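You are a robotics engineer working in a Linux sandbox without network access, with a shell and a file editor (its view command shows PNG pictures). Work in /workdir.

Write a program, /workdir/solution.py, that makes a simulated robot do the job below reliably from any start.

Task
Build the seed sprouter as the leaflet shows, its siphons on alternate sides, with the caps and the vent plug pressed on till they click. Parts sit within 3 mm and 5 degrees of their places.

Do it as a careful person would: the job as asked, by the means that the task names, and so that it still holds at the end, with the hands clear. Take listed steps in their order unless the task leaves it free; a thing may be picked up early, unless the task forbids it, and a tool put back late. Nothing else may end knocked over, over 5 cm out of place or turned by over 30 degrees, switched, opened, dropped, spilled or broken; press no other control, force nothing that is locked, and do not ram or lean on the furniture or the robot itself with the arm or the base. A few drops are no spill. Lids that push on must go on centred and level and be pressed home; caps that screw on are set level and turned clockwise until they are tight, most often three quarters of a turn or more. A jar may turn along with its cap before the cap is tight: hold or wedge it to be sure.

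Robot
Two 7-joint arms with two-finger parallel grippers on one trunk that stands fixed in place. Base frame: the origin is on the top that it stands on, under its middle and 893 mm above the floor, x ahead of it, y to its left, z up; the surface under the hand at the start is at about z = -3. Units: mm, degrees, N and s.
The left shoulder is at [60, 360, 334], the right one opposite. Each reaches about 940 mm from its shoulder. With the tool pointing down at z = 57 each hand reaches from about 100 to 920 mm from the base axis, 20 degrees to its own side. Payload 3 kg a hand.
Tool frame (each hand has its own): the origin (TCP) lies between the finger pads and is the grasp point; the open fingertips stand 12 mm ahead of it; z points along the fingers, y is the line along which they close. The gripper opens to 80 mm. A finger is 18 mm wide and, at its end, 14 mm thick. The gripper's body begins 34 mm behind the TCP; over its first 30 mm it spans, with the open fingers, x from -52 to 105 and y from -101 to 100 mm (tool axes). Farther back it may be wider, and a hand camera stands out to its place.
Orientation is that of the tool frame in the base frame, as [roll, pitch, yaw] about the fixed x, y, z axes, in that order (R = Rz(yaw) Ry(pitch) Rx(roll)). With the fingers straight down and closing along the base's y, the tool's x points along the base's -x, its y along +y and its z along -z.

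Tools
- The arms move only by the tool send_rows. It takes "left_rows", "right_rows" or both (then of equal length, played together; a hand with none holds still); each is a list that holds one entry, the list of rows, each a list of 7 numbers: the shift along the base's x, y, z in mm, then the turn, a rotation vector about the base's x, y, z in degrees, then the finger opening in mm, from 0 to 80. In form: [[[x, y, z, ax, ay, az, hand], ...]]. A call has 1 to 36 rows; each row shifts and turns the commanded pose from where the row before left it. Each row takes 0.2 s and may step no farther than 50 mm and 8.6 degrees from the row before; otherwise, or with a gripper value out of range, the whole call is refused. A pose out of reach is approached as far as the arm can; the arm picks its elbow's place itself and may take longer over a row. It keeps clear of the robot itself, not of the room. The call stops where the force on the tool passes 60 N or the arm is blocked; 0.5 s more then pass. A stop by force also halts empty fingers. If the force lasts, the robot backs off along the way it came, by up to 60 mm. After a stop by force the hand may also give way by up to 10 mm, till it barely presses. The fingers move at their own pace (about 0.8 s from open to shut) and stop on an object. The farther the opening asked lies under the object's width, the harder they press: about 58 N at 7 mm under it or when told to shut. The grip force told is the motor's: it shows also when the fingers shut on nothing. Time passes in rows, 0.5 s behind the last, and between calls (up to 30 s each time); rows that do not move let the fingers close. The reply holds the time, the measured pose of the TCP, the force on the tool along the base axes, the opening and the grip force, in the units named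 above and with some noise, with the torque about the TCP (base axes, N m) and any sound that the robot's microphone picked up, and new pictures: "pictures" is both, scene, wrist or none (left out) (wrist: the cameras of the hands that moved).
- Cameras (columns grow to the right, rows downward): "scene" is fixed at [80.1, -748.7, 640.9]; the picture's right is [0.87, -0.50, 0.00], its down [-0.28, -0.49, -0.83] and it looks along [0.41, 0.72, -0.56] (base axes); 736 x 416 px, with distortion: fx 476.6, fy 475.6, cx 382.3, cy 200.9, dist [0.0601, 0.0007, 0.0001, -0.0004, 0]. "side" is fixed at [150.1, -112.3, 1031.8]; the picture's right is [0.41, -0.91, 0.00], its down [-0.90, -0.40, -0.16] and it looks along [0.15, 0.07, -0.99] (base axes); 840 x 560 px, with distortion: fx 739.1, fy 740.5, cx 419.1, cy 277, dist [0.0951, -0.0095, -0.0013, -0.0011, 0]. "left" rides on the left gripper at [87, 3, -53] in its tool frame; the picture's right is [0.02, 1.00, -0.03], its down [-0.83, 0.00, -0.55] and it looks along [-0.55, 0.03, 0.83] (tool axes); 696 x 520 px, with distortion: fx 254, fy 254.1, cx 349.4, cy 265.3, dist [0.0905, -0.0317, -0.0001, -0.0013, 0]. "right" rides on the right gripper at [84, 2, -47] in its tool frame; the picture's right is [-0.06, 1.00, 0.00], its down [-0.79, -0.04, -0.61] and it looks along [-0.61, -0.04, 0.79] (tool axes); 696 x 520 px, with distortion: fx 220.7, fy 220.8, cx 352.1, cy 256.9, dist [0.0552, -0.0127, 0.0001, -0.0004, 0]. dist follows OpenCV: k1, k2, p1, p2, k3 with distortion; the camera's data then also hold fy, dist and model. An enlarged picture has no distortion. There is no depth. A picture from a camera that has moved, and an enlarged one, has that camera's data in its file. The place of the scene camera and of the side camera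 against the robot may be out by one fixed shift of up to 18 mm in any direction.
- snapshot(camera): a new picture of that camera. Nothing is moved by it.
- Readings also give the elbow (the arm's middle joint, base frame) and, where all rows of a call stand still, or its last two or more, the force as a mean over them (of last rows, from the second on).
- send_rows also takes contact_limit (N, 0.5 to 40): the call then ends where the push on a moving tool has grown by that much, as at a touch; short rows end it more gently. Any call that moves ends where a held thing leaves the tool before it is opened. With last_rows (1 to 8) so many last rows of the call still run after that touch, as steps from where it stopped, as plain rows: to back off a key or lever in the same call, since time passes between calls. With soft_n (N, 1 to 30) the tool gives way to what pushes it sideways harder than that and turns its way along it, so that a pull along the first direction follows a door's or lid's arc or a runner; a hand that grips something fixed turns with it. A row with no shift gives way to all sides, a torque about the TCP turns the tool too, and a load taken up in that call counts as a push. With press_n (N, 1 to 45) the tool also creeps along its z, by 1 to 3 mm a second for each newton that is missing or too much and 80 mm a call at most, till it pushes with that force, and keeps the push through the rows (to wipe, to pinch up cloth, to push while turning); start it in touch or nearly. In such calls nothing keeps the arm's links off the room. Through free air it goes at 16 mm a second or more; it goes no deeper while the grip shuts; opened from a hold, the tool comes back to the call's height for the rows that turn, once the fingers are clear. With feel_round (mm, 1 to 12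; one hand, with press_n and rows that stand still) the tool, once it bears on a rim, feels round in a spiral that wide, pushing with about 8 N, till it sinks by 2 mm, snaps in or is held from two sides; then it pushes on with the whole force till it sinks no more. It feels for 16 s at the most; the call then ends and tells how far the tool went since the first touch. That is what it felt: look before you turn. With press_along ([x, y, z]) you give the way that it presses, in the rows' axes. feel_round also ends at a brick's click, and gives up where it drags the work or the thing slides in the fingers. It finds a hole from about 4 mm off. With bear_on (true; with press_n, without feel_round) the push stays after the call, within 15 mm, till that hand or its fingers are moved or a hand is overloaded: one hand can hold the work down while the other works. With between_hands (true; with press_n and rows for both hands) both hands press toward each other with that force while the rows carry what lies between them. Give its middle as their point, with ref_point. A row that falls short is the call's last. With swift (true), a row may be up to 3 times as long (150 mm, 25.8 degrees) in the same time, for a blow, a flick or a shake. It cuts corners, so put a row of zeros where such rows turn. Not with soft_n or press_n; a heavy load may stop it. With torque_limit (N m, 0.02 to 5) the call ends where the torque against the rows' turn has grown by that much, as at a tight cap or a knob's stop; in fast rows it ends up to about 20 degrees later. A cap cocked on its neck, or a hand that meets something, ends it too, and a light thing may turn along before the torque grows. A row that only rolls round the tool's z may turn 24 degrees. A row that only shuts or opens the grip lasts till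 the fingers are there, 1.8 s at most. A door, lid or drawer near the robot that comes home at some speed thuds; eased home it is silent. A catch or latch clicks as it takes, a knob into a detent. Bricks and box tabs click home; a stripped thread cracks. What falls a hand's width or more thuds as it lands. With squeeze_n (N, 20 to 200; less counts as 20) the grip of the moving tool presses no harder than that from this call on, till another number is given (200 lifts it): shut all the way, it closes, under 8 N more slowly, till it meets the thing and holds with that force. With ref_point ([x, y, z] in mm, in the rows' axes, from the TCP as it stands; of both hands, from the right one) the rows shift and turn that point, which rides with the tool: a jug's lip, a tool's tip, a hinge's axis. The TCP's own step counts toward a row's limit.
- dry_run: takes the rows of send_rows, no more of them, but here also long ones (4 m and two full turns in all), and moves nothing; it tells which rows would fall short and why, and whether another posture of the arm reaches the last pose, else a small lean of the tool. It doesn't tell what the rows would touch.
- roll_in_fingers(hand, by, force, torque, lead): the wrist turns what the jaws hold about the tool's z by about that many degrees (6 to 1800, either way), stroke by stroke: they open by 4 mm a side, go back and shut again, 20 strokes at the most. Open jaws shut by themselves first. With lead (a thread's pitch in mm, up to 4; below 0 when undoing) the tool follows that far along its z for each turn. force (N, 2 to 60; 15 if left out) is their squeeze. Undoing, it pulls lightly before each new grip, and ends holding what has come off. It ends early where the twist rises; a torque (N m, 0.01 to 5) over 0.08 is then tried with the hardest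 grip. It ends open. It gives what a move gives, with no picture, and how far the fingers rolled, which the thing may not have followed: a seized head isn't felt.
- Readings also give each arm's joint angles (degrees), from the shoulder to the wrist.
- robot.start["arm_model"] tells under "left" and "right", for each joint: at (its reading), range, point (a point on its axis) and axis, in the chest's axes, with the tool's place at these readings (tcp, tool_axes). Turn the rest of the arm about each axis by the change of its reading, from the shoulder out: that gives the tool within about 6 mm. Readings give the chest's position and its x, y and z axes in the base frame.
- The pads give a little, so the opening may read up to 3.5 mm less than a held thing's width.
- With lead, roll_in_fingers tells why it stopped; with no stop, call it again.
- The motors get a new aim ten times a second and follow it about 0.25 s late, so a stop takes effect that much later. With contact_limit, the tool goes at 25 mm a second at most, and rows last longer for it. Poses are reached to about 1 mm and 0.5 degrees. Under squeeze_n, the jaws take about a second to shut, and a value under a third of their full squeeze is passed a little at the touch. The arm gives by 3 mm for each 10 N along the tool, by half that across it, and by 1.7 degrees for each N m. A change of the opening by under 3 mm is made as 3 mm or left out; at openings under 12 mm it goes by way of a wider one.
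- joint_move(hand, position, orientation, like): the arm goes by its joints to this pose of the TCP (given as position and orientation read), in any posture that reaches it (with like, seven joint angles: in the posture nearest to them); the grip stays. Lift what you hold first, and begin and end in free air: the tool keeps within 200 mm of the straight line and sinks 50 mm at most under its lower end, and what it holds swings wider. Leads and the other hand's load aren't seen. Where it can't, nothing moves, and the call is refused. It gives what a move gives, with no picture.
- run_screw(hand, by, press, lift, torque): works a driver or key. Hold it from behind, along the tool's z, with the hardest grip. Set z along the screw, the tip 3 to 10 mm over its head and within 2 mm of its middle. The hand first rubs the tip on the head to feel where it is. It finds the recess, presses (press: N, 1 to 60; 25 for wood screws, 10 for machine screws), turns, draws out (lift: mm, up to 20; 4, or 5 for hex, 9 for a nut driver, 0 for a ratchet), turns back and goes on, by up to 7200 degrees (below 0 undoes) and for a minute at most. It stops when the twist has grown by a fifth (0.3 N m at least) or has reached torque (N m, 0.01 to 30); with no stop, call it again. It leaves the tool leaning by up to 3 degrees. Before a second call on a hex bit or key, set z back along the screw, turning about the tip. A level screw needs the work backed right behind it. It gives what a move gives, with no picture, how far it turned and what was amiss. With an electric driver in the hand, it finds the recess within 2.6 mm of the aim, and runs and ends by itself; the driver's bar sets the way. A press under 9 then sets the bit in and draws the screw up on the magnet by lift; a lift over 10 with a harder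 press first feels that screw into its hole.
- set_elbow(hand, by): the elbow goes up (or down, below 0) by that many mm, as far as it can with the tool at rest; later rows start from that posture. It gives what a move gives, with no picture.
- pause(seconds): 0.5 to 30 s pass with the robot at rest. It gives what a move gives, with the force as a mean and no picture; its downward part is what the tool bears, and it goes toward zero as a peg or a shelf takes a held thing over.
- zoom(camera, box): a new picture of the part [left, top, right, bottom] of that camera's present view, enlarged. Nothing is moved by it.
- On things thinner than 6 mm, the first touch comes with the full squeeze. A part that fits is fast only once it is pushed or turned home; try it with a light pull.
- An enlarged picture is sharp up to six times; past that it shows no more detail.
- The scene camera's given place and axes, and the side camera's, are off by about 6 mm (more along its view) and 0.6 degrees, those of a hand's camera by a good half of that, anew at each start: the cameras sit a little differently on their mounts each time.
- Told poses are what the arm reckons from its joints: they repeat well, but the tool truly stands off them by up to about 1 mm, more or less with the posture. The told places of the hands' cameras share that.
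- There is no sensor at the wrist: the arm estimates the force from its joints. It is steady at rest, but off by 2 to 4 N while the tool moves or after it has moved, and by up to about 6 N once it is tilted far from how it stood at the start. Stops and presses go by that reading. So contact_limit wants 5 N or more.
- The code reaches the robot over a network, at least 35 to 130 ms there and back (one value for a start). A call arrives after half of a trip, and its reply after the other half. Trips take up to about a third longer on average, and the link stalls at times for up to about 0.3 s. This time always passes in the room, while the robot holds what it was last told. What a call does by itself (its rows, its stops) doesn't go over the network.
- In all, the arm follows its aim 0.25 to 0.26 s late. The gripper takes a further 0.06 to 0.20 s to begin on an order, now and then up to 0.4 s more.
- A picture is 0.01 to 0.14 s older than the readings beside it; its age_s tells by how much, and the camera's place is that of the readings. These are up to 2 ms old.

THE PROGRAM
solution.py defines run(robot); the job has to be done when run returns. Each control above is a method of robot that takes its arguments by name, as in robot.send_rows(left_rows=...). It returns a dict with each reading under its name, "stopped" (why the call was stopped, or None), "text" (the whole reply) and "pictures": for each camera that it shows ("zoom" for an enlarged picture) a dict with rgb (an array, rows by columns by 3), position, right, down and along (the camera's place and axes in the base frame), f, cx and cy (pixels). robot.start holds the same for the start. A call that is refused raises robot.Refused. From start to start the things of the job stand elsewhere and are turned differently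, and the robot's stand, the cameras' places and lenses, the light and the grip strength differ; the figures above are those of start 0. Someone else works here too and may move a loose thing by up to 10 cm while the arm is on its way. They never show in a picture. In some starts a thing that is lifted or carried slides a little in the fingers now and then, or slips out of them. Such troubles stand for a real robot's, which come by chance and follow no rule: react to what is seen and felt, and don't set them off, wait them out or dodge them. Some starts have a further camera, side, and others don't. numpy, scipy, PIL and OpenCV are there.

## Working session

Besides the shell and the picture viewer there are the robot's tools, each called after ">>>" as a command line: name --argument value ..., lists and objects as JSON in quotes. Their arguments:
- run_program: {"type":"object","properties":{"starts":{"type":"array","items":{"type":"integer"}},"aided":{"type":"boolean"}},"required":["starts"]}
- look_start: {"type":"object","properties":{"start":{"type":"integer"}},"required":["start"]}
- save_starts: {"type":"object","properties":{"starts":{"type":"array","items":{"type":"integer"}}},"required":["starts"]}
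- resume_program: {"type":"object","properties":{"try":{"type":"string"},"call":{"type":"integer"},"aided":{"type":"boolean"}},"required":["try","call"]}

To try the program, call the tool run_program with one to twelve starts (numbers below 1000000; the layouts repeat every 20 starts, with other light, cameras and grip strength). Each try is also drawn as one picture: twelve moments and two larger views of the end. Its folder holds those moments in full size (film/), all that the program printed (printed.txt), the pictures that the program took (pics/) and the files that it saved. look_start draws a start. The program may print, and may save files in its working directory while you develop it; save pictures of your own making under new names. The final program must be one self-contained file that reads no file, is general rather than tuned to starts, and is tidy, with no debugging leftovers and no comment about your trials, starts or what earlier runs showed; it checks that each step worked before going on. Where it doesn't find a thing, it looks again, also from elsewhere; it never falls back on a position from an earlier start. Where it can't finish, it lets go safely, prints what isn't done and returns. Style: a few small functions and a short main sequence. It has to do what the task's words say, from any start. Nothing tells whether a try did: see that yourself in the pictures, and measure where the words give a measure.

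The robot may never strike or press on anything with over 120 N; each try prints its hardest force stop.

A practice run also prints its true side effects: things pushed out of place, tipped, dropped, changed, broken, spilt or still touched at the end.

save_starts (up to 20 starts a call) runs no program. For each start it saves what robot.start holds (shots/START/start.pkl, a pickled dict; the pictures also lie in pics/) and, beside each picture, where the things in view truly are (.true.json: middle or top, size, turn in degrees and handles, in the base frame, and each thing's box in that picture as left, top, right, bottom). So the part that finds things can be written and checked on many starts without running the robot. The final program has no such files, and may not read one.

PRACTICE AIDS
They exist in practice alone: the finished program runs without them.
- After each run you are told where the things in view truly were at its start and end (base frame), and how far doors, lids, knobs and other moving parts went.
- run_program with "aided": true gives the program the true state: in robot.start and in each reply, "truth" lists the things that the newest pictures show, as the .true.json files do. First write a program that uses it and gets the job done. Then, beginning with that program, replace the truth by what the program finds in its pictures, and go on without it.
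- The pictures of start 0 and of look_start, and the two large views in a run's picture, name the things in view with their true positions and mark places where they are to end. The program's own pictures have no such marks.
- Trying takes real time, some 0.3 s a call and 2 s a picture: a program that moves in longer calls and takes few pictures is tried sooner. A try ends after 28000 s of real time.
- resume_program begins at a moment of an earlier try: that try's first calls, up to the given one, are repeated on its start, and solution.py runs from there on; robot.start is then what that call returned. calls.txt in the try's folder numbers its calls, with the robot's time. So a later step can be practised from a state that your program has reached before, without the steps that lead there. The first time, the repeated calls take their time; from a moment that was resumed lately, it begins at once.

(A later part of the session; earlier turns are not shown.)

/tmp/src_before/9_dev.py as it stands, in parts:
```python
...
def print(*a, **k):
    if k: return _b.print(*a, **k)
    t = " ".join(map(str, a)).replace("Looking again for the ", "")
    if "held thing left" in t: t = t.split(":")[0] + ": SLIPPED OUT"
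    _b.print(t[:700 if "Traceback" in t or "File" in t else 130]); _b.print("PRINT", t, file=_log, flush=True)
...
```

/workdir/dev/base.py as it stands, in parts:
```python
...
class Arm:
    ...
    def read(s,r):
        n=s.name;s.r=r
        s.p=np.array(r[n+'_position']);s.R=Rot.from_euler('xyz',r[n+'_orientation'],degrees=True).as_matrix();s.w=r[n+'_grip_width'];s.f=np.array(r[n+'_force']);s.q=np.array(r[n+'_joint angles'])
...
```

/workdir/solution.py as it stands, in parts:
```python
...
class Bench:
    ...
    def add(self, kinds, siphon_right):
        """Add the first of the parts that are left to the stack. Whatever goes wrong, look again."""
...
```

```bash
cd /workdir && python3 - <<'E'
import ast,re
s=open('solution.py').read()
t=ast.parse(s)
names=set()
for n in ast.walk(t):
    if isinstance(n,(ast.FunctionDef,ast.ClassDef)): names.add(n.name)
    if isinstance(n,ast.Name) and isinstance(n.ctx,ast.Store): names.add(n.id)
    if isinstance(n,ast.alias): names.add(n.asname or n.name)
    if isinstance(n,ast.arg): names.add(n.arg)
print([n for n in names if len(re.findall(r'\b'+re.escape(n)+r'\b',s))<2])
E
```

```text
['SIPHON_TOP', 'run', 'SIPHON_RADIUS']
```

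>>> run_program --starts '[41000,41001,41002,41003,41004,41005,41006,41007,41008,41009,41010,41011]'

```text
start 41000: the program ran to its end; ended at 647 s after 375 calls; force stops 0; side effects: none; picture: runs/036_start41000/film.png
truly, at the start (base frame, mm): sprouting tier middle [425.0, -355.0, 24.0], turned 74.0 degrees; sprouting tier middle [393.0, -184.0, 24.0], turned -159.0 degrees; sprouting tier middle [316.0, 273.0, 24.0], turned 95.0 degrees; sprouter lid middle [346.0, 120.0, 19.0], turned -173.0 degrees; siphon cap middle [231.0, 124.0, 14.0], turned 105.0 degrees; siphon cap middle [226.0, 91.0, 14.0], turned 44.0 degrees; siphon cap middle [284.0, -218.0, 14.0], turned -168.0 degrees; vent plug middle [323.0, -354.0, 17.0], turned 9.0 degrees; sprouter leaflet middle [565.0, -15.0, 124.0], turned -81.0 degrees; drip dish middle [350.0, -47.0, 30.0], turned -81.0 degrees
truly, at the end (base frame, mm): sprouting tier middle [352.0, -46.0, 67.0], turned -80.0 degrees; sprouting tier middle [352.0, -47.0, 96.0], turned 100.0 degrees; sprouting tier middle [351.0, -47.0, 126.0], turned -80.0 degrees; sprouter lid middle [350.0, -47.0, 151.0], turned -170.0 degrees; siphon cap middle [356.0, -72.0, 67.0], turned 85.0 degrees; siphon cap middle [347.0, -21.0, 97.0], turned -35.0 degrees; siphon cap middle [355.0, -73.0, 127.0], turned -108.0 degrees; vent plug middle [350.0, -47.0, 167.0], turned 19.0 degrees; misting bottle trigger middle [188.0, 492.0, 182.0], turned to -0.0 degrees (shut 0.0, open 20.0); misting bottle middle [158.0, 492.0, 112.0], turned 179.0 degrees
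truly, parts that move: misting bottle trigger turns from 0 (shut) to 20 (open) degrees: -0 at the start, -0 to -0 on the way, -0 at the end
The sprouter is built.

start 41001: the program ran to its end; ended at 620 s after 365 calls; force stops 0; side effects: none; picture: runs/036_start41001/film.png
truly, at the start (base frame, mm): sprouting tier middle [411.0, 169.0, 17.0], turned -82.0 degrees; sprouting tier middle [431.0, 329.0, 17.0], turned 73.0 degrees; sprouting tier middle [368.0, -132.0, 17.0], turned 86.0 degrees; sprouter lid middle [345.0, -268.0, 12.0], turned 178.0 degrees; siphon cap middle [304.0, 231.0, 7.0], turned 39.0 degrees; siphon cap middle [293.0, 187.0, 7.0], turned 126.0 degrees; siphon cap middle [227.0, -118.0, 7.0], turned 8.0 degrees; vent plug middle [211.0, -251.0, 11.0], turned -99.0 degrees; sprouter leaflet middle [594.0, 19.0, 119.0], turned -98.0 degrees; misting bottle trigger middle [383.0, 592.0, 175.0], turned to -0.0 degrees (shut 0.0, open 20.0)
truly, at the end (base frame, mm): sprouting tier middle [364.0, 29.0, 59.0], turned -99.0 degrees; sprouting tier middle [364.0, 29.0, 89.0], turned 81.0 degrees; sprouting tier middle [364.0, 29.0, 119.0], turned -99.0 degrees; sprouter lid middle [363.0, 30.0, 143.0], turned -99.0 degrees; siphon cap middle [360.0, 4.0, 60.0], turned 39.0 degrees; siphon cap middle [368.0, 54.0, 90.0], turned 65.0 degrees; siphon cap middle [359.0, 4.0, 119.0], turned 7.0 degrees; vent plug middle [363.0, 30.0, 159.0], turned -50.0 degrees; misting bottle trigger middle [383.0, 592.0, 175.0], turned to -0.0 degrees (shut 0.0, open 20.0); misting bottle middle [355.0, 602.0, 105.0], turned 161.0 degrees
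truly, parts that move: misting bottle trigger turns from 0 (shut) to 20 (open) degrees: -0 at the start, -0 to -0 on the way, -0 at the end
Looking again for the lid: the left arm stopped in row 7 (left hand): the held thing left the tool; the commanded pose is now the measured one
The sprouter is built.

start 41002: the program ran to its end; ended at 582 s after 333 calls; force stops 0; side effects: none; picture: runs/036_start41002/film.png
truly, at the start (base frame, mm): sprouting tier middle [346.0, -332.0, 17.0], turned 179.0 degrees; sprouting tier middle [394.0, 84.0, 17.0], turned -76.0 degrees; sprouting tier middle [422.0, 224.0, 17.0], turned 17.0 degrees; sprouter lid middle [355.0, -194.0, 12.0], turned 8.0 degrees; siphon cap middle [273.0, 172.0, 8.0], turned -169.0 degrees; siphon cap middle [262.0, 114.0, 8.0], turned 81.0 degrees; siphon cap middle [210.0, -214.0, 8.0], turned -146.0 degrees; vent plug middle [214.0, -345.0, 12.0], turned 102.0 degrees; sprouter leaflet middle [598.0, -100.0, 119.0], turned -97.0 degrees; drip dish middle [352.0, -55.0, 24.0], turned -96.0 degrees
truly, at the end (base frame, mm): sprouting tier middle [353.0, -55.0, 60.0], turned -97.0 degrees; sprouting tier middle [352.0, -55.0, 90.0], turned 83.0 degrees; sprouting tier middle [352.0, -55.0, 120.0], turned -97.0 degrees; sprouter lid middle [352.0, -55.0, 145.0], turned -7.0 degrees; siphon cap middle [350.0, -81.0, 61.0], turned -69.0 degrees; siphon cap middle [356.0, -29.0, 90.0], turned 80.0 degrees; siphon cap middle [349.0, -81.0, 120.0], turned -126.0 degrees; vent plug middle [352.0, -55.0, 160.0], turned -178.0 degrees; misting bottle trigger middle [344.0, 508.0, 175.0], turned to -0.0 degrees (shut 0.0, open 20.0); misting bottle middle [315.0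, 517.0, 105.0], turned 164.0 degrees
truly, parts that move: misting bottle trigger turns from 0 (shut) to 20 (open) degrees: -0 at the start, -0 to -0 on the way, -0 at the end
The sprouter is built.

start 41003: the program ran to its end; ended at 688 s after 403 calls; force stops 0; side effects: none; picture: runs/036_start41003/film.png
truly, at the start (base frame, mm): sprouting tier middle [432.0, -335.0, 17.0], turned -47.0 degrees; sprouting tier middle [401.0, -187.0, 17.0], turned 113.0 degrees; sprouting tier middle [329.0, 125.0, 17.0], turned 105.0 degrees; sprouter lid middle [297.0, 261.0, 12.0], turned 93.0 degrees; siphon cap middle [191.0, 143.0, 8.0], turned 97.0 degrees; siphon cap middle [213.0, 75.0, 8.0], turned 17.0 degrees; siphon cap middle [278.0, -225.0, 8.0], turned -60.0 degrees; vent plug middle [294.0, -328.0, 10.0], turned -68.0 degrees; sprouter leaflet middle [568.0, -25.0, 118.0], turned -77.0 degrees; drip dish middle [342.0, -36.0, 24.0], turned -77.0 degrees; sprouter kit board middle [314.0, -42.0, 0.0], turned -77.0 degrees
truly, at the end (base frame, mm): sprouting tier middle [343.0, -35.0, 59.0], turned -77.0 degrees; sprouting tier middle [344.0, -35.0, 89.0], turned 103.0 degrees; sprouting tier middle [343.0, -36.0, 118.0], turned -76.0 degrees; sprouter lid middle [343.0, -36.0, 143.0], turned 104.0 degrees; siphon cap middle [349.0, -60.0, 60.0], turned 177.0 degrees; siphon cap middle [338.0, -10.0, 89.0], turned -64.0 degrees; siphon cap middle [349.0, -61.0, 119.0], turned -20.0 degrees; vent plug middle [343.0, -36.0, 158.0], turned -37.0 degrees; misting bottle trigger middle [144.0, 491.0, 175.0], turned to -0.0 degrees (shut 0.0, open 20.0)
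truly, parts that move: misting bottle trigger turns from 0 (shut) to 20 (open) degrees: -0 at the start, -0 to -0 on the way, -0 at the end
Looking again for the purple tier: the purple tier is no longer where it was
The sprouter is built.

start 41004: the program ran to its end; ended at 649 s after 380 calls; force stops 0; side effects: none; picture: runs/036_start41004/film.png
truly, at the start (base frame, mm): sprouting tier middle [404.0, 180.0, 23.0], turned 90.0 degrees; sprouting tier middle [360.0, -135.0, 23.0], turned -80.0 degrees; sprouting tier middle [431.0, 321.0, 23.0], turned -90.0 degrees; sprouter lid middle [325.0, -285.0, 18.0], turned -102.0 degrees; siphon cap middle [286.0, 225.0, 13.0], turned -23.0 degrees; siphon cap middle [287.0, 168.0, 13.0], turned -132.0 degrees; siphon cap middle [243.0, -119.0, 13.0], turned -86.0 degrees; vent plug middle [207.0, -254.0, 17.0], turned -99.0 degrees; sprouter leaflet middle [579.0, 13.0, 127.0], turned -99.0 degrees; misting bottle trigger middle [371.0, 591.0, 181.0], turned to -0.0 degrees (shut 0.0, open 20.0); misting bottle middle [342.0, 601.0, 111.0], turned 161.0 degrees; drip dish middle [356.0, 29.0, 29.0], turned -99.0 degrees; sprouter kit board middle [327.0, 33.0, 6.0], turned -99.0 degrees
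truly, at the end (base frame, mm): sprouting tier middle [355.0, 29.0, 65.0], turned -99.0 degrees; sprouting tier middle [355.0, 28.0, 95.0], turned 81.0 degrees; sprouting tier middle [355.0, 29.0, 125.0], turned -99.0 degrees; sprouter lid middle [356.0, 29.0, 149.0], turned -99.0 degrees; siphon cap middle [351.0, 4.0, 66.0], turned -27.0 degrees; siphon cap middle [359.0, 54.0, 96.0], turned -153.0 degrees; siphon cap middle [351.0, 3.0, 125.0], turned -98.0 degrees; vent plug middle [356.0, 29.0, 165.0], turned -50.0 degrees; misting bottle trigger middle [371.0, 591.0, 181.0], turned to -0.0 degrees (shut 0.0, open 20.0); misting bottle middle [342.0, 601.0, 111.0], turned 161.0 degrees
truly, parts that move: misting bottle trigger turns from 0 (shut) to 20 (open) degrees: -0 at the start, -0 to -0 on the way, -0 at the end
The sprouter is built.

start 41005: the program ran to its end; ended at 694 s after 411 calls; force stops 0; side effects: none; picture: runs/036_start41005/film.png
truly, at the start (base frame, mm): sprouting tier middle [373.0, -369.0, 22.0], turned 141.0 degrees; sprouting tier middle [364.0, 97.0, 22.0], turned 121.0 degrees; sprouting tier middle [394.0, -200.0, 22.0], turned 88.0 degrees; sprouter lid middle [363.0, 247.0, 17.0], turned 179.0 degrees; siphon cap middle [257.0, 141.0, 12.0], turned -70.0 degrees; siphon cap middle [264.0, 61.0, 12.0], turned -55.0 degrees; siphon cap middle [262.0, -248.0, 12.0], turned -44.0 degrees; vent plug middle [272.0, -374.0, 16.0], turned -87.0 degrees; sprouter leaflet middle [596.0, -64.0, 123.0], turned -86.0 degrees; drip dish middle [362.0, -68.0, 28.0], turned -87.0 degrees
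truly, at the end (base frame, mm): sprouting tier middle [363.0, -68.0, 64.0], turned -87.0 degrees; sprouting tier middle [363.0, -68.0, 94.0], turned 93.0 degrees; sprouting tier middle [362.0, -67.0, 124.0], turned -87.0 degrees; sprouter lid middle [362.0, -67.0, 148.0], turned -177.0 degrees; siphon cap middle [365.0, -94.0, 65.0], turned -152.0 degrees; siphon cap middle [362.0, -42.0, 95.0], turned -55.0 degrees; siphon cap middle [364.0, -93.0, 124.0], turned 8.0 degrees; vent plug middle [362.0, -67.0, 164.0], turned -37.0 degrees; misting bottle trigger middle [265.0, 487.0, 180.0], turned to -0.0 degrees (shut 0.0, open 20.0); misting bottle middle [236.0, 491.0, 110.0], turned 173.0 degrees
truly, parts that move: misting bottle trigger turns from 0 (shut) to 20 (open) degrees: -0 at the start, -0 to -0 on the way, -0 at the end
Looking again for the green tier: the green tier is no longer where it was
The sprouter is built.

start 41006: the program ran to its end; ended at 624 s after 393 calls; force stops 0; side effects: none; picture: runs/036_start41006/film.png
truly, at the start (base frame, mm): sprouting tier middle [338.0, -268.0, 18.0], turned 89.0 degrees; sprouting tier middle [376.0, 186.0, 18.0], turned -16.0 degrees; sprouting tier middle [358.0, 27.0, 18.0], turned 78.0 degrees; sprouter lid middle [320.0, -415.0, 13.0], turned -141.0 degrees; siphon cap middle [237.0, 101.0, 9.0], turned 0.0 degrees; siphon cap middle [233.0, 19.0, 9.0], turned 23.0 degrees; siphon cap middle [207.0, -283.0, 9.0], turned -96.0 degrees; vent plug middle [176.0, -390.0, 11.0], turned 115.0 degrees; sprouter leaflet middle [552.0, -138.0, 123.0], turned -96.0 degrees; drip dish middle [324.0, -116.0, 24.0], turned -95.0 degrees; sprouter kit board middle [295.0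, -114.0, 1.0], turned -95.0 degrees
truly, at the end (base frame, mm): sprouting tier middle [325.0, -116.0, 60.0], turned -95.0 degrees; sprouting tier middle [325.0, -116.0, 89.0], turned 85.0 degrees; sprouting tier middle [325.0, -116.0, 118.0], turned -95.0 degrees; sprouter lid middle [324.0, -116.0, 143.0], turned -5.0 degrees; siphon cap middle [323.0, -142.0, 60.0], turned 82.0 degrees; siphon cap middle [327.0, -91.0, 90.0], turned -56.0 degrees; siphon cap middle [323.0, -142.0, 119.0], turned -54.0 degrees; vent plug middle [324.0, -116.0, 158.0], turned 116.0 degrees; misting bottle trigger middle [301.0, 446.0, 176.0], turned to -0.0 degrees (shut 0.0, open 20.0); misting bottle middle [272.0, 454.0, 106.0], turned 165.0 degrees
truly, parts that move: misting bottle trigger turns from 0 (shut) to 20 (open) degrees: -0 at the start, -0 to -0 on the way, -0 at the end
Looking again for the green tier: the green tier is no longer where it was
The sprouter is built.

start 41007: the program ran to its end; ended at 753 s after 422 calls; force stops 0; side effects: none; picture: runs/036_start41007/film.png
truly, at the start (base frame, mm): sprouting tier middle [384.0, -205.0, 23.0], turned 100.0 degrees; sprouting tier middle [321.0, 238.0, 23.0], turned 83.0 degrees; sprouting tier middle [341.0, 105.0, 23.0], turned 94.0 degrees; sprouter lid middle [393.0, -353.0, 18.0], turned -120.0 degrees; siphon cap middle [200.0, 126.0, 14.0], turned -76.0 degrees; siphon cap middle [222.0, 68.0, 14.0], turned 47.0 degrees; siphon cap middle [280.0, -225.0, 14.0], turned 10.0 degrees; vent plug middle [294.0, -366.0, 18.0], turned -80.0 degrees; sprouter leaflet middle [554.0, 38.0, 126.0], turned -80.0 degrees; drip dish middle [341.0, -54.0, 29.0], turned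 -80.0 degrees
truly, at the end (base frame, mm): sprouting tier middle [343.0, -53.0, 65.0], turned -79.0 degrees; sprouting tier middle [343.0, -53.0, 94.0], turned 100.0 degrees; sprouting tier middle [343.0, -53.0, 124.0], turned -79.0 degrees; sprouter lid middle [342.0, -54.0, 148.0], turned -79.0 degrees; siphon cap middle [347.0, -78.0, 66.0], turned 20.0 degrees; siphon cap middle [338.0, -28.0, 95.0], turned -37.0 degrees; siphon cap middle [347.0, -78.0, 124.0], turned 66.0 degrees; vent plug middle [342.0, -54.0, 163.0], turned -36.0 degrees; misting bottle trigger middle [171.0, 482.0, 181.0], turned to -0.0 degrees (shut 0.0, open 20.0)
truly, parts that move: misting bottle trigger turns from 0 (shut) to 20 (open) degrees: -0 at the start, -0 to -0 on the way, -0 at the end
Looking again for the plug: the left arm stopped in row 4 (left hand): the held thing left the tool; the commanded pose is now the measured one
The sprouter is built.

start 41008: the program ran to its end; ended at 619 s after 364 calls; force stops 0; side effects: none; picture: runs/036_start41008/film.png
truly, at the start (base frame, mm): sprouting tier middle [353.0, 198.0, 19.0], turned 0.0 degrees; sprouting tier middle [333.0, -257.0, 19.0], turned 86.0 degrees; sprouting tier middle [338.0, 48.0, 19.0], turned 87.0 degrees; sprouter lid middle [309.0, -395.0, 14.0], turned -108.0 degrees; siphon cap middle [225.0, 104.0, 10.0], turned -69.0 degrees; siphon cap middle [232.0, 39.0, 10.0], turned -21.0 degrees; siphon cap middle [189.0, -262.0, 10.0], turned -164.0 degrees; vent plug middle [183.0, -381.0, 12.0], turned -162.0 degrees; sprouter leaflet middle [549.0, -191.0, 122.0], turned -92.0 degrees; drip dish middle [316.0, -107.0, 26.0], turned -93.0 degrees; sprouter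 kit board middle [286.0, -106.0, 3.0], turned -93.0 degrees; misting bottle trigger middle [271.0, 453.0, 178.0], turned to -0.0 degrees (shut 0.0, open 20.0)
truly, at the end (base frame, mm): sprouting tier middle [317.0, -107.0, 61.0], turned -92.0 degrees; sprouting tier middle [316.0, -107.0, 91.0], turned 88.0 degrees; sprouting tier middle [316.0, -107.0, 120.0], turned -92.0 degrees; sprouter lid middle [316.0, -107.0, 144.0], turned -1.0 degrees; siphon cap middle [316.0, -132.0, 62.0], turned 11.0 degrees; siphon cap middle [317.0, -82.0, 91.0], turned -80.0 degrees; siphon cap middle [315.0, -133.0, 120.0], turned -83.0 degrees; vent plug middle [316.0, -107.0, 160.0], turned -61.0 degrees; misting bottle trigger middle [271.0, 453.0, 178.0], turned to -0.0 degrees (shut 0.0, open 20.0); misting bottle middle [242.0, 460.0, 108.0], turned 167.0 degrees; sprouter leaflet middle [549.0, -191.0, 122.0], turned -92.0 degrees
truly, parts that move: misting bottle trigger turns from 0 (shut) to 20 (open) degrees: -0 at the start, -0 to -0 on the way, -0 at the end
The sprouter is built.

start 41009: the program ran to its end; ended at 667 s after 403 calls; force stops 0; side effects: none; picture: runs/036_start41009/film.png
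truly, at the start (base frame, mm): sprouting tier middle [416.0, 32.0, 20.0], turned 75.0 degrees; sprouting tier middle [357.0, -277.0, 20.0], turned -3.0 degrees; sprouting tier middle [439.0, 182.0, 20.0], turned 63.0 degrees; sprouter lid middle [297.0, -421.0, 15.0], turned 71.0 degrees; siphon cap middle [299.0, 97.0, 10.0], turned 87.0 degrees; siphon cap middle [289.0, 30.0, 10.0], turned -69.0 degrees; siphon cap middle [213.0, -246.0, 10.0], turned 7.0 degrees; vent plug middle [191.0, -369.0, 13.0], turned -99.0 degrees; sprouter leaflet middle [564.0, -220.0, 120.0], turned -100.0 degrees; misting bottle trigger middle [390.0, 447.0, 178.0], turned to -0.0 degrees (shut 0.0, open 20.0); drip dish middle [359.0, -114.0, 26.0], turned -100.0 degrees; sprouter kit board middle [329.0, -109.0, 3.0], turned -100.0 degrees; misting bottle middle [362.0, 458.0, 108.0], turned 160.0 degrees
truly, at the end (base frame, mm): sprouting tier middle [359.0, -115.0, 63.0], turned -101.0 degrees; sprouting tier middle [358.0, -116.0, 93.0], turned 79.0 degrees; sprouting tier middle [359.0, -115.0, 123.0], turned -101.0 degrees; sprouter lid middle [358.0, -114.0, 147.0], turned 169.0 degrees; siphon cap middle [354.0, -141.0, 63.0], turned 87.0 degrees; siphon cap middle [363.0, -90.0, 93.0], turned -73.0 degrees; siphon cap middle [354.0, -140.0, 123.0], turned 67.0 degrees; vent plug middle [358.0, -114.0, 163.0], turned 1.0 degrees; misting bottle trigger middle [390.0, 447.0, 178.0], turned to -0.0 degrees (shut 0.0, open 20.0); misting bottle middle [362.0, 458.0, 108.0], turned 160.0 degrees; sprouter leaflet middle [564.0, -220.0, 120.0], turned -100.0 degrees
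truly, parts that move: misting bottle trigger turns from 0 (shut) to 20 (open) degrees: -0 at the start, -0 to -0 on the way, -0 at the end
Looking again for the orange tier: the orange tier is no longer where it was
The sprouter is built.

start 41010: the program ran to its end; ended at 642 s after 380 calls; force stops 0; side effects: none; picture: runs/036_start41010/film.png
truly, at the start (base frame, mm): sprouting tier middle [358.0, 66.0, 17.0], turned 95.0 degrees; sprouting tier middle [359.0, 233.0, 17.0], turned 101.0 degrees; sprouting tier middle [374.0, -381.0, 17.0], turned 127.0 degrees; sprouter lid middle [377.0, -212.0, 12.0], turned 100.0 degrees; siphon cap middle [230.0, 137.0, 8.0], turned 36.0 degrees; siphon cap middle [251.0, 54.0, 8.0], turned 134.0 degrees; siphon cap middle [254.0, -235.0, 8.0], turned -55.0 degrees; vent plug middle [256.0, -372.0, 12.0], turned -88.0 degrees; sprouter leaflet middle [593.0, -43.0, 114.0], turned -85.0 degrees; drip dish middle [347.0, -66.0, 24.0], turned -88.0 degrees
truly, at the end (base frame, mm): sprouting tier middle [348.0, -66.0, 60.0], turned -88.0 degrees; sprouting tier middle [348.0, -65.0, 89.0], turned 93.0 degrees; sprouting tier middle [348.0, -66.0, 119.0], turned -87.0 degrees; sprouter lid middle [348.0, -66.0, 144.0], turned 93.0 degrees; siphon cap middle [349.0, -91.0, 60.0], turned 56.0 degrees; siphon cap middle [347.0, -39.0, 90.0], turned 114.0 degrees; siphon cap middle [349.0, -91.0, 121.0], turned -15.0 degrees; vent plug middle [348.0, -66.0, 160.0], turned -27.0 degrees; misting bottle trigger middle [253.0, 489.0, 175.0], turned to -0.0 degrees (shut 0.0, open 20.0); misting bottle middle [223.0, 493.0, 105.0], turned 172.0 degrees
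truly, parts that move: misting bottle trigger turns from 0 (shut) to 20 (open) degrees: -0 at the start, -0 to -0 on the way, -0 at the end
The sprouter is built.

start 41011: the program ran to its end; ended at 686 s after 384 calls; force stops 0; side effects: none; picture: runs/036_start41011/film.png
truly, at the start (base frame, mm): sprouting tier middle [334.0, 101.0, 19.0], turned 95.0 degrees; sprouting tier middle [375.0, -197.0, 19.0], turned 83.0 degrees; sprouting tier middle [319.0, 252.0, 19.0], turned 84.0 degrees; sprouter lid middle [371.0, -364.0, 14.0], turned 90.0 degrees; siphon cap middle [208.0, 145.0, 10.0], turned 8.0 degrees; siphon cap middle [211.0, 71.0, 10.0], turned -151.0 degrees; siphon cap middle [222.0, -229.0, 10.0], turned 110.0 degrees; vent plug middle [267.0, -369.0, 14.0], turned -83.0 degrees; sprouter leaflet middle [565.0, -61.0, 117.0], turned -87.0 degrees; misting bottle trigger middle [197.0, 485.0, 177.0], turned to -0.0 degrees (shut 0.0, open 20.0); drip dish middle [334.0, -61.0, 26.0], turned -83.0 degrees; sprouter kit board middle [304.0, -64.0, 3.0], turned -83.0 degrees; misting bottle middle [167.0, 487.0, 108.0], turned 177.0 degrees
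truly, at the end (base frame, mm): sprouting tier middle [334.0, -60.0, 61.0], turned -83.0 degrees; sprouting tier middle [334.0, -61.0, 91.0], turned 97.0 degrees; sprouting tier middle [334.0, -60.0, 120.0], turned -82.0 degrees; sprouter lid middle [334.0, -60.0, 144.0], turned 98.0 degrees; siphon cap middle [337.0, -85.0, 62.0], turned 9.0 degrees; siphon cap middle [331.0, -35.0, 91.0], turned 129.0 degrees; siphon cap middle [337.0, -86.0, 121.0], turned 166.0 degrees; vent plug middle [334.0, -60.0, 160.0], turned -33.0 degrees; misting bottle trigger middle [197.0, 485.0, 177.0], turned to -0.0 degrees (shut 0.0, open 20.0); misting bottle middle [167.0, 487.0, 108.0], turned 177.0 degrees
truly, parts that move: misting bottle trigger turns from 0 (shut) to 20 (open) degrees: -0 at the start, -0 to -0 on the way, -0 at the end
The sprouter is built.
```

```bash
cd /workdir && ls runs/036_start41010 && head -3 runs/036_start41010/calls.txt | cut -c1-300 && grep -n -i -E 'click|snap|heard' runs/036_start41010/calls.txt | cut -c1-260; cat dev/stats.py | head -40
```

```text
calls.txt
film
film.png
pics
printed.txt
solution.py
1 0.1 s snapshot
2 0.2 s snapshot
3 4.4 s send_rows
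1:1 0.1 s snapshot
2:2 0.2 s snapshot
6:6 8.0 s snapshot
8:8 10.3 s snapshot
10:10 12.5 s snapshot
12:12 16.3 s snapshot
14:14 20.0 s snapshot
16:16 22.2 s snapshot
18:18 24.0 s snapshot
31:31 45.2 s snapshot
33:33 47.3 s snapshot
35:35 49.5 s snapshot
37:37 53.6 s snapshot
39:39 57.2 s snapshot
41:41 59.4 s snapshot
43:43 61.2 s snapshot
import sys,glob,re,numpy as np,collections
np.set_printoptions(precision=2,suppress=True,linewidth=200)
D=collections.defaultdict(list)
for pat in sys.argv[1:]:
  for f in glob.glob(f'/workdir/runs/{pat}*/log.txt'):
    last=''
    for l in open(f):
        w=l.split()
        if not w: continue
        if w[0] in('RESULT','GAP','SLID','PRESSED','DRAG','DRIFT'):
            k=next((k for k in('tier','cap','lid','plug') if k in l),last); last=k
            D[w[0],k].append([float(x) for x in re.findall(r'-?\d+\.?\d*',l)])
for k in sorted(D):
    a=np.array(D[k]); print(k,len(a)); print('   min',a.min(0),'\n   med',np.median(a,0),'\n   max',a.max(0))
```

View /workdir/runs/036_start41010/film.png

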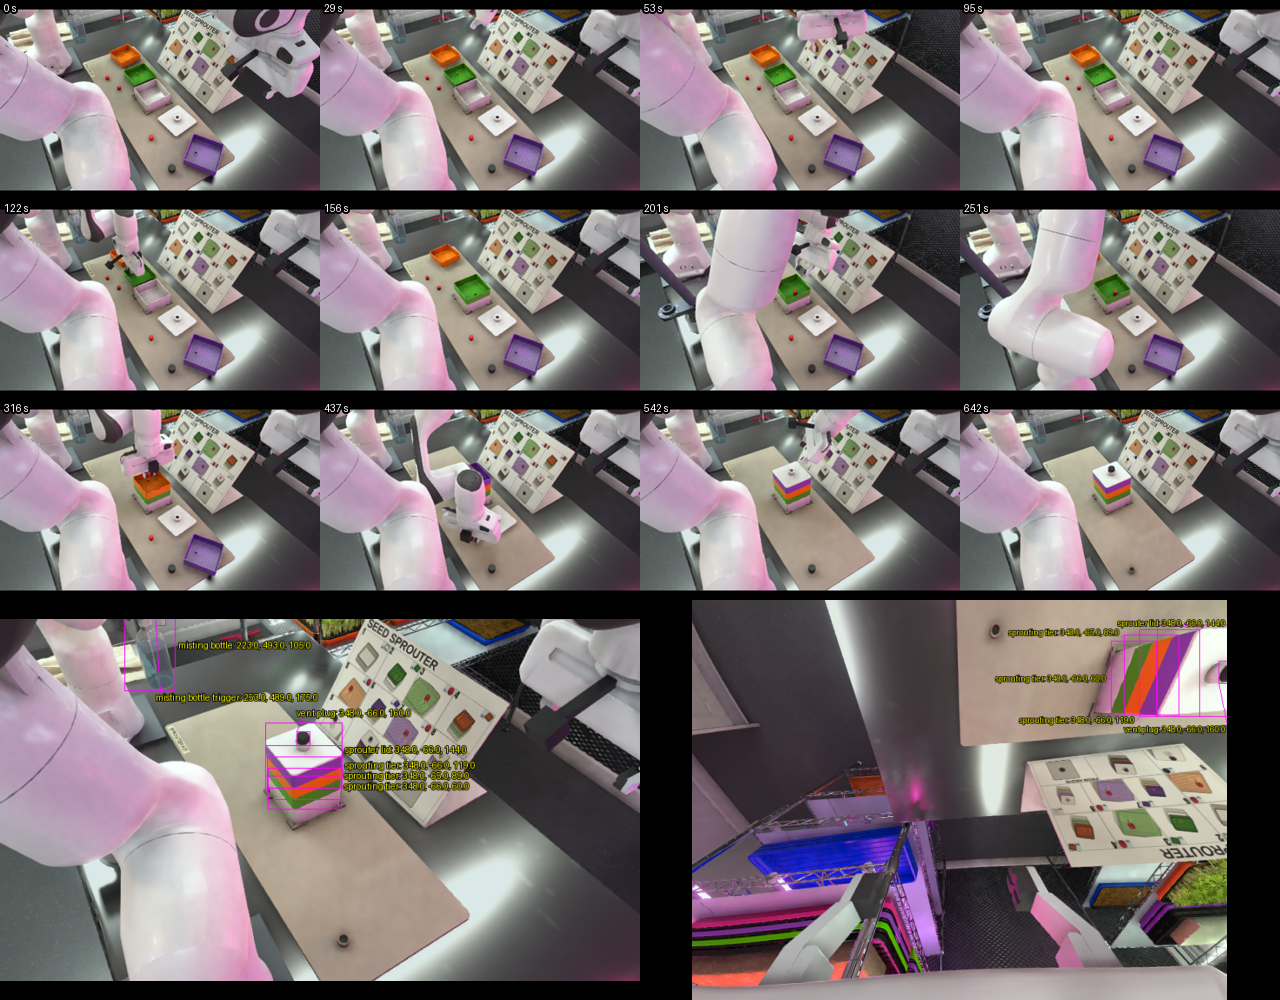

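```bash
cd /workdir && awk '$2>170 && $2<500 {printf "%s:%s:%s ", $1,$2,substr($4,1,4)}' runs/036_start41010/calls.txt; echo; cat src/9_dev.py; grep -n -E 'log\(|#DEV' src/[1-5]*.py | cut -c1-200
```

```text
111:172.9:send 112:176.5:send 113:176.6:zoom 114:178.4:send 115:179.9:send 116:182.3:send 117:182.4:zoom 118:184.0:send 119:184.1:zoom 120:185.6:send 121:189.0:send 122:189.0:zoom 123:190.5:send 124:193.3:send 125:194.4:send 126:195.8:send 127:197.4:send 128:200.7:send 129:202.5:send 130:202.6:zoom 131:206.0:send 132:208.0:send 133:209.3:send 134:212.2:send 135:212.9:send 136:213.7:send 137:214.5:send 138:215.6:send 139:217.2:send 140:220.6:send 141:222.6:send 142:222.6:zoom 143:225.3:send 144:226.3:set_ 145:228.7:send 146:229.8:join 147:229.9:dry_ 148:232.7:send 149:235.5:send 150:235.5:zoom 151:238.1:send 152:240.7:send 153:241.5:join 154:245.3:send 155:249.1:send 156:249.1:zoom 157:250.9:send 158:252.5:send 159:254.9:send 160:256.2:send 161:256.3:zoom 162:257.8:send 163:261.6:send 164:261.7:zoom 165:263.2:send 166:266.4:send 167:268.0:send 168:269.4:send 169:270.9:send 170:274.5:send 171:276.3:send 172:276.4:zoom 173:280.0:send 174:282.4:send 175:283.4:join 176:283.5:dry_ 177:286.7:send 178:289.9:send 179:290.0:zoom 180:293.0:send 181:296.0:send 182:296.8:join 183:300.0:send 184:302.9:send 185:303.0:zoom 186:304.6:send 187:306.1:send 188:308.5:send 189:308.6:zoom 190:310.2:send 191:310.2:zoom 192:311.7:send 193:314.6:send 194:314.6:zoom 195:316.1:send 196:318.8:send 197:320.0:send 198:321.3:send 199:322.9:send 200:326.1:send 201:327.8:send 202:327.9:zoom 203:331.5:send 204:333.3:send 205:334.6:send 206:337.7:send 207:338.4:send 208:339.2:send 209:339.9:send 210:341.1:send 211:342.7:send 212:346.3:send 213:348.2:send 214:348.3:zoom 215:351.4:send 216:354.1:send 217:355.0:join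 218:355.3:dry_ 219:358.1:send 220:360.6:send 221:360.7:zoom 222:363.3:send 223:365.7:send 224:366.4:join 225:370.2:send 226:370.3:zoom 227:372.1:send 228:373.6:send 229:376.0:send 230:377.4:send 231:377.4:zoom 232:378.9:send 233:382.2:send 234:385.2:send 235:385.3:zoom 236:386.8:send 237:389.9:send 238:391.1:send 239:392.5:send 240:394.0:send 241:397.2:send 242:400.4:send 243:402.2:send 244:402.2:zoom 245:406.6:send 246:409.0:send 247:409.8:join 248:410.0:dry_ 249:413.2:send 250:416.3:send 251:416.4:zoom 252:419.4:send 253:422.5:send 254:423.2:join 255:427.3:send 256:431.0:send 257:431.1:zoom 258:432.7:send 259:434.3:send 260:436.6:send 261:436.7:zoom 262:438.1:send 263:438.2:zoom 264:439.7:send 265:443.0:send 266:443.0:zoom 267:444.5:send 268:447.7:send 269:448.8:send 270:450.2:send 271:451.8:send 272:455.1:send 273:456.7:send 274:456.8:zoom 275:460.4:send 276:462.2:send 277:463.6:send 278:466.8:send 279:467.7:send 280:469.3:send 281:472.9:send 282:475.0:send 283:475.1:zoom 284:478.8:send 285:481.8:send 286:483.0:join 287:483.2:dry_ 288:486.0:send 289:488.5:send 290:488.6:zoom 291:491.2:send 292:493.6:send 293:494.4:join 294:497.0:send 295:499.5:send 296:499.8:zoom 


# ================= development wrapper
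import pickle as _pk, traceback as _tb
np.set_printoptions(precision=2, suppress=True, linewidth=220)
_log = open("log.txt", "w")
def log(*a):
    print(*[round(float(x), 2) if isinstance(x, (float, np.floating)) else x for x in a], file=_log, flush=True)
    if a and str(a[0]).startswith("!"): print(*a)
TRUTH = {}
class _Proxy:
    def __init__(s, r): s.r = r; s.start = r.start; s.Refused = r.Refused; s.n = 0
    def __getattr__(s, name):
        def call(**k):
            s.n += 1
            r = getattr(s.r, name)(**k)
            if name in ("zoom", "snapshot"):
                for t in r.get("truth") or []:
                    if isinstance(t, dict) and "centre" in t: TRUTH[t["name"].split()[-1]] = (s.n, t["centre"], t.get("tilt"))
                for p in r["pictures"].values(): p["n"] = s.n
            elif name == "dry_run": log("  ", s.n, "dry", list(k)[0], r["text"][:170])
            else:
                h = k.get("hand") or ("left" if "left_rows" in k else "right")
                extra = {a: b for a, b in r.items() if not a.startswith(("left_", "right_", "chest", "head ", "text", "pict", "clock", "truth")) and "joints allow" not in a and b is not None and not a.startswith("stopped in")}
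                if "stopped" in extra: extra["stopped"] = "contact" if "as was asked" in extra["stopped"] else extra["stopped"][11:220]
                log("  ", s.n, r.get("clock"), name[:5], h[0], {a: b for a, b in k.items() if a in ("contact_limit", "press_n", "feel_round")} or "", r[h + "_position"], "F", r[h + "_force"], "w", r[h + "_grip_width"], "q", np.int32(r[h + "_joint angles"]), extra or "")
            return r
        return call
_vi = View.__init__
def _init(s, p, m): _vi(s, p, m); s.n = p.get("n"); s.rgb = p["rgb"]; s.mount = m; s.hidden = []
View.__init__ = _init
_vh = View.hide
def _hide(s, p): _vh(s, p); s.hidden.append(p)
View.hide = _hide
_fit = fit; _fits = []
def fit(part, views, spread, reach, *a, **k):
    new = _fit(part, views, spread, reach, *a, **k); q = new.support
    who = _tb.extract_stack()[-2].name
    if {"fit_fallen", "fit_leaning"} & {f.name for f in _tb.extract_stack()}: return new
    log("fit", who, part.name, [v.n for v in views], "score", part.support, "q", q, coords(new.pose), "d", coords(inverse(part.pose) @ new.pose), round(new.scale * 110, 2))
    _fits.append(dict(who=who, part=dict(vars(part)), new=new.pose, q=q, spread=spread, reach=reach, more=(a, k), views=[(v.n, v.mount, v.hidden) for v in views]))
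    return new
_ff, _fl = fit_fallen, fit_leaning
def fit_fallen(part, views):
    new = (_ff if part.round else _fl)(part, views)
    log("fit fallen", part.name, [v.n for v in views], "score", part.support, "q", new.support, new.stance, coords(new.pose), "d", coords(inverse(part.pose) @ new.pose))
    log("TRUTH", TRUTH.get(part.name))
    _fits.append(dict(who="fallen", part=dict(vars(part)), new=new.pose, stance=new.stance, q=new.support, views=[(v.n, v.mount, v.hidden) for v in views]))
    return new
fit_leaning = fit_fallen
import builtins as _b
def print(*a, **k):
    if k: return _b.print(*a, **k)
    t = " ".join(map(str, a)).replace("Looking again for the ", "")
    if "held thing left" in t: t = t.split(":")[0] + ": SLIPPED OUT"
    _b.print(t[:700 if "Traceback" in t or "File" in t else 130]); _b.print("PRINT", t, file=_log, flush=True)
SABOTAGE = {}
_sd = Bench.set_down
def _drop(s, arm, held, end):
    if not hasattr(s, "rng"): s.rng = np.random.default_rng(int(abs(arm.robot.start["left_position"][0]) * 10) + SEED); s.dropped = []
    key = len(s.stack)
    s.dropped.append(key)
    if s.dropped.count(key) - 1 + s.rng.random() > SABOTAGE.get(held.name.split()[-1], 0):
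        return _sd(s, arm, held, end)
    arm.move(raised(arm.aim, 20), step=8)
    poses = arm.through(s.route(arm, arm.aim, raised(end @ inverse(held.pose), 45), held))
    k = s.rng.integers(0, len(poses))
    arm.move(*poses[:k + 1])
    print("DROP", held.name, coords(inverse(s.board) @ arm.pose @ held.pose)[:3].round())
    arm.grip(arm.width + 8)
    raise Trouble("test drop")
Bench.set_down = _drop
SEED = 1
TIP = {}
_add = Bench.add
def _tip(s, kinds, side):
    n = TIP.get(len(s.stack), 0)
    if n:
        kind, n = n
        if not s.loose: s.survey(kinds, None)
        part = [p for p in s.loose if p.name == kind][0]
        s.loose.remove(part)
        for i in range(n):
            ends = [raised(place, 3) @ part.resting(part.stance + 68) @ inverse(part.resting(part.stance)) for place in s.free_places(part)]
            way = s.plan(part, ends)
            if not way: break
            s.carry(part, *way)
            c = way[2] @ part.resting(part.stance) @ frame(z=(part.low + part.top) / 2)
            guess = replace(part, pose=frame(*c[:2, 3], s.board[2, 3]), stance=0)
            v = s.look_down(s.arms[int(c[1, 3] < 0)], guess.at([0, 0, 300]), replace(guess, scale=8).hull() * [1, 1, 0])
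            part = s.examine(candidates(v, guess, guess.pose, [[-38, -38], [38, 38]], 1)[0])
            print("TIPPED", kind, part.stance, round(part.support, 2), coords(inverse(s.board) @ part.pose).round(), "head", np.degrees(np.arctan2(*(inverse(s.board) @ c)[1::-1, 2])).round())
        s.loose.insert(0, part)
    return _add(s, kinds, side)
Bench.add = _tip
_cand = candidates
def candidates(view, kind, ground, region, count):
    c = _cand(view, kind, ground, region, count)
    _fits.append(dict(who="cand", part=dict(vars(kind)), ground=ground, region=region, views=[(view.n, view.mount, view.hidden)]))
    return c
_me = mount_error
def mount_error(v):
    m = _me(v); log("mount", coords(m)); return m
_run = run
def run(robot):
    try: _run(_Proxy(robot))
    except Exception: log("!", _tb.format_exc()[-700:])
    _pk.dump(_fits, open("fits.pkl", "wb"))
src/2_vision.py:207:    log("STANCES", np.array([p.support for p in [upright, *lying]]))
src/2_vision.py:211:    log("FACE", np.ptp(np.nanmean(face, 0)))
src/2_vision.py:223:    log("siphon", np.array(marks) / max(marks))
src/2_vision.py:251:    log("READ", [t.name for t in order], np.sort([match(o).max() for o in itertools.permutations(TIERS)])[-2:], np.array(leans))
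src/5_job.py:196:        log("RESULT", part.name, arm.name, coords(inverse(part.pose) @ seen.pose), seen.support)
src/5_job.py:225:                log("PLAN", part.name, arm.name, coords(hold))
src/5_job.py:262:        log("SLID", held.name, coords(inverse(target) @ end @ inverse(held.pose)), arm.width)
src/5_job.py:264:        log("GAP", held.name, coords(arm.pose) - coords(target), arm.clicks, arm.force)
src/5_job.py:267:            log("! FELT", held.name, coords(arm.pose) - coords(target), arm.clicks, arm.force)
src/5_job.py:300:        log("DRAG", (arm.pose - touch)[:3, 3], arm.force)
src/5_job.py:301:        log("PRESSED", coords(arm.pose) - coords(touch), arm.clicks, arm.force)
src/5_job.py:312:            log("NUDGE", shift)
src/5_job.py:335:        log("! ASIDE", part.name, part.stance, coords(inverse(self.board) @ part.pose).round(), coords(inverse(self.board) @ way[2]).round())
src/5_job.py:343:        log("DRIFT", (base.pose - arm.dish)[:2, 3])
src/5_job.py:374:                if str(mishap)[:6] == "no arm" and attempt > 2 or "not found" in str(mishap) and attempt > 1: break  #DEV
```

```bash
cd /workdir && cat > solution.py <<'E'
def run(robot):
    r = robot.start
    h = min(("left","right"), key=lambda h: r[h+"_position"][2])
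    def show(r):
        t = robot.snapshot(camera=h).get("truth") or []
        print(h, r[h+"_position"], r[h+"_force"], r.get("heard"), [(x["name"], x.get("centre"), x.get("tilt")) for x in t if isinstance(x, dict) and ("cap" in x["name"] or "tier" in x["name"])])
    show(r)
    for i in range(3):
        show(robot.send_rows(**{h+"_rows": [[[0,0,-2,0,0,0,0]]]}))
    show(robot.send_rows(**{h+"_rows": [[[0,0,5,0,0,0,0]]*10]}))
E
```

```text
(no output)
```

>>> resume_program --try "036_start41010" --call 279 --aided true

```text
start 41010: the program ran to its end; ended at 473 s after 9 calls; force stops 0; side effects: none; picture: runs/037_start41010/film.png
truly, at the start (base frame, mm): sprouting tier middle [358.0, 66.0, 17.0], turned 95.0 degrees; sprouting tier middle [359.0, 233.0, 17.0], turned 101.0 degrees; sprouting tier middle [374.0, -381.0, 17.0], turned 127.0 degrees; sprouter lid middle [377.0, -212.0, 12.0], turned 100.0 degrees; siphon cap middle [230.0, 137.0, 8.0], turned 36.0 degrees; siphon cap middle [251.0, 54.0, 8.0], turned 134.0 degrees; siphon cap middle [254.0, -235.0, 8.0], turned -55.0 degrees; vent plug middle [256.0, -372.0, 12.0], turned -88.0 degrees; sprouter leaflet middle [593.0, -43.0, 114.0], turned -85.0 degrees; drip dish middle [347.0, -66.0, 24.0], turned -88.0 degrees
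truly, at the end (base frame, mm): sprouting tier middle [348.0, -67.0, 60.0], turned -88.0 degrees; sprouting tier middle [348.0, -66.0, 89.0], turned 93.0 degrees; sprouting tier middle [348.0, -67.0, 119.0], turned -87.0 degrees; sprouter lid middle [377.0, -212.0, 12.0], turned 100.0 degrees; siphon cap middle [349.0, -92.0, 60.0], turned 56.0 degrees; siphon cap middle [347.0, -41.0, 90.0], turned 114.0 degrees; siphon cap middle [349.0, -93.0, 121.0], turned -15.0 degrees; vent plug middle [256.0, -372.0, 12.0], turned -88.0 degrees; drip dish middle [348.0, -67.0, 24.0], turned -88.0 degrees; sprouter kit board middle [318.0, -67.0, 0.0], turned -88.0 degrees; sprouter leaflet middle [593.0, -43.0, 114.0], turned -85.0 degrees
truly, parts that move: misting bottle trigger turns from 0 (shut) to 20 (open) degrees: -0 at the start, -0 to -0 on the way, -0 at the end
left [349.4, -92.6, 141.9] [-0.3, -0.6, 1.3] None [('sprouting tier', [348.0, -66.0, 60.0], 0), ('sprouting tier', [348.0, -66.0, 89.0], 0), ('sprouting tier', [348.0, -66.0, 119.0], 0), ('siphon cap', [349.0, -92.0, 60.0], 0), ('siphon cap', [346.0, -40.0, 90.0], 0), ('siphon cap', [349.0, -92.0, 121.0], 0)]
left [349.5, -92.8, 141.8] [-1.2, 0.7, 6.0] None [('sprouting tier', [348.0, -67.0, 60.0], 0), ('sprouting tier', [348.0, -66.0, 89.0], 0), ('sprouting tier', [348.0, -67.0, 119.0], 0), ('siphon cap', [349.0, -92.0, 60.0], 0), ('siphon cap', [346.0, -40.0, 90.0], 0), ('siphon cap', [349.0, -93.0, 121.0], 0)]
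left [349.6, -93.0, 141.8] [-2.2, 2.0, 10.6] None [('sprouting tier', [348.0, -67.0, 60.0], 0), ('sprouting tier', [348.0, -66.0, 89.0], 0), ('sprouting tier', [348.0, -67.0, 119.0], 0), ('siphon cap', [349.0, -92.0, 60.0], 0), ('siphon cap', [347.0, -41.0, 90.0], 0), ('siphon cap', [349.0, -93.0, 121.0], 0)]
left [349.8, -93.4, 141.7] [-3.1, 3.1, 15.5] None [('sprouting tier', [348.0, -67.0, 60.0], 0), ('sprouting tier', [348.0, -67.0, 89.0], 0), ('sprouting tier', [348.0, -67.0, 119.0], 0), ('siphon cap', [350.0, -93.0, 60.0], 0), ('siphon cap', [347.0, -41.0, 90.0], 0), ('siphon cap', [349.0, -93.0, 121.0], 0)]
left [349.2, -92.3, 185.9] [0.5, -2.1, -0.2] None [('sprouting tier', [348.0, -67.0, 60.0], 0), ('sprouting tier', [348.0, -66.0, 89.0], 0), ('sprouting tier', [348.0, -67.0, 119.0], 0), ('siphon cap', [349.0, -92.0, 60.0], 0), ('siphon cap', [347.0, -41.0, 90.0], 0), ('siphon cap', [349.0, -93.0, 121.0], 0)]
```

```bash
cd /workdir && cat > solution.py <<'E'
def run(robot):
    r = robot.start
    h = min(("left","right"), key=lambda h: r[h+"_position"][2])
    def show(r):
        t = robot.snapshot(camera=h).get("truth") or []
        print(r[h+"_position"], r[h+"_force"], r.get("heard"), r.get("stopped"), [x.get("centre") for x in t if isinstance(x, dict) and ("cap" in x["name"] or "tier" in x["name"]) and x["centre"][2]>110])
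        return r
    show(r)
    p0 = r[h+"_position"]
    r = show(robot.send_rows(**{h+"_rows": [[[0,0,-5,0,0,0,0]]*5]}))
    for i in range(18):
        f, p = r[h+"_force"], r[h+"_position"]
        if f[2] > 50: break
        r = show(robot.send_rows(**{h+"_rows": [[[p0[0]-p[0]+.08*f[0],p0[1]-p[1]+.08*f[1],-2,0,0,0,0]]]}))
    show(robot.send_rows(**{h+"_rows": [[[0,0,5,0,0,0,0]]*10]}))
E
```

```text
(no output)
```

>>> resume_program --try "036_start41010" --call 277 --aided true

```text
start 41010: the program ran to its end; ended at 480 s after 35 calls; force stops 0; side effects: none; picture: runs/038_start41010/film.png
truly, at the start (base frame, mm): sprouting tier middle [358.0, 66.0, 17.0], turned 95.0 degrees; sprouting tier middle [359.0, 233.0, 17.0], turned 101.0 degrees; sprouting tier middle [374.0, -381.0, 17.0], turned 127.0 degrees; sprouter lid middle [377.0, -212.0, 12.0], turned 100.0 degrees; siphon cap middle [230.0, 137.0, 8.0], turned 36.0 degrees; siphon cap middle [251.0, 54.0, 8.0], turned 134.0 degrees; siphon cap middle [254.0, -235.0, 8.0], turned -55.0 degrees; vent plug middle [256.0, -372.0, 12.0], turned -88.0 degrees; sprouter leaflet middle [593.0, -43.0, 114.0], turned -85.0 degrees; drip dish middle [347.0, -66.0, 24.0], turned -88.0 degrees
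truly, at the end (base frame, mm): sprouting tier middle [347.0, -64.0, 60.0], turned -88.0 degrees; sprouting tier middle [346.0, -63.0, 89.0], turned 92.0 degrees; sprouting tier middle [346.0, -63.0, 119.0], turned -88.0 degrees; sprouter lid middle [377.0, -212.0, 12.0], turned 100.0 degrees; siphon cap middle [348.0, -90.0, 60.0], turned 56.0 degrees; siphon cap middle [345.0, -38.0, 90.0], turned 114.0 degrees; siphon cap middle [347.0, -88.0, 120.0], turned -15.0 degrees; vent plug middle [256.0, -372.0, 12.0], turned -88.0 degrees; drip dish middle [347.0, -65.0, 24.0], turned -88.0 degrees; sprouter kit board middle [318.0, -67.0, 0.0], turned -88.0 degrees; sprouter leaflet middle [593.0, -43.0, 114.0], turned -85.0 degrees
truly, parts that move: misting bottle trigger turns from 0 (shut) to 20 (open) degrees: -0 at the start, -0 to -0 on the way, -0 at the end
[349.6, -92.5, 170.2] [-0.3, -0.6, 0.4] None None [[348.0, -66.0, 119.0], [349.0, -92.0, 121.0]]
[349.8, -92.3, 145.6] [-0.2, -1.1, 0.4] None None [[348.0, -66.0, 119.0], [349.0, -92.0, 121.0]]
[349.8, -92.4, 143.7] [-0.6, -1.0, 0.4] None None [[348.0, -66.0, 119.0], [349.0, -92.0, 121.0]]
[349.3, -93.3, 142.2] [-0.8, -0.8, 1.2] None None [[348.0, -66.0, 119.0], [349.0, -92.0, 121.0]]
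[349.8, -93.0, 142.0] [-1.4, -1.2, 4.6] None None [[348.0, -66.0, 119.0], [349.0, -92.0, 121.0]]
[349.7, -92.8, 141.6] [-1.3, -1.6, 8.6] None None [[348.0, -66.0, 119.0], [349.0, -92.0, 121.0]]
[349.8, -92.9, 141.5] [-2.1, -0.7, 13.2] None None [[348.0, -66.0, 119.0], [350.0, -92.0, 121.0]]
[349.5, -93.1, 140.7] [-1.7, -1.2, 15.6] snap None [[348.0, -66.0, 119.0], [349.0, -92.0, 120.0]]
[349.6, -93.2, 140.6] [-1.9, 0.1, 20.0] None None [[348.0, -66.0, 119.0], [349.0, -92.0, 120.0]]
[349.7, -93.2, 140.6] [-3.7, -0.1, 24.6] None None [[348.0, -66.0, 119.0], [349.0, -92.0, 120.0]]
[349.7, -93.2, 140.6] [-2.7, -0.4, 28.5] None None [[348.0, -66.0, 119.0], [350.0, -92.0, 120.0]]
[349.7, -93.0, 140.5] [-2.4, -2.4, 31.8] None None [[348.0, -66.0, 119.0], [350.0, -92.0, 120.0]]
[349.8, -93.1, 140.5] [-3.4, -0.9, 36.7] None None [[348.0, -66.0, 119.0], [350.0, -92.0, 120.0]]
[349.8, -93.0, 140.4] [-2.4, -0.8, 40.8] None None [[348.0, -66.0, 119.0], [350.0, -92.0, 120.0]]
[349.8, -93.0, 140.4] [-1.2, -0.8, 44.6] None None [[348.0, -66.0, 119.0], [350.0, -92.0, 120.0]]
[349.8, -93.1, 140.3] [-2.1, 0.7, 49.4] None None [[348.0, -66.0, 119.0], [350.0, -92.0, 120.0]]
[349.8, -93.0, 140.3] [-1.7, -1.6, 52.9] None None [[348.0, -66.0, 119.0], [350.0, -92.0, 119.0]]
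[346.2, -86.4, 165.1] [-0.4, -1.1, 0.0] None None [[346.0, -63.0, 119.0], [347.0, -88.0, 120.0]]
```

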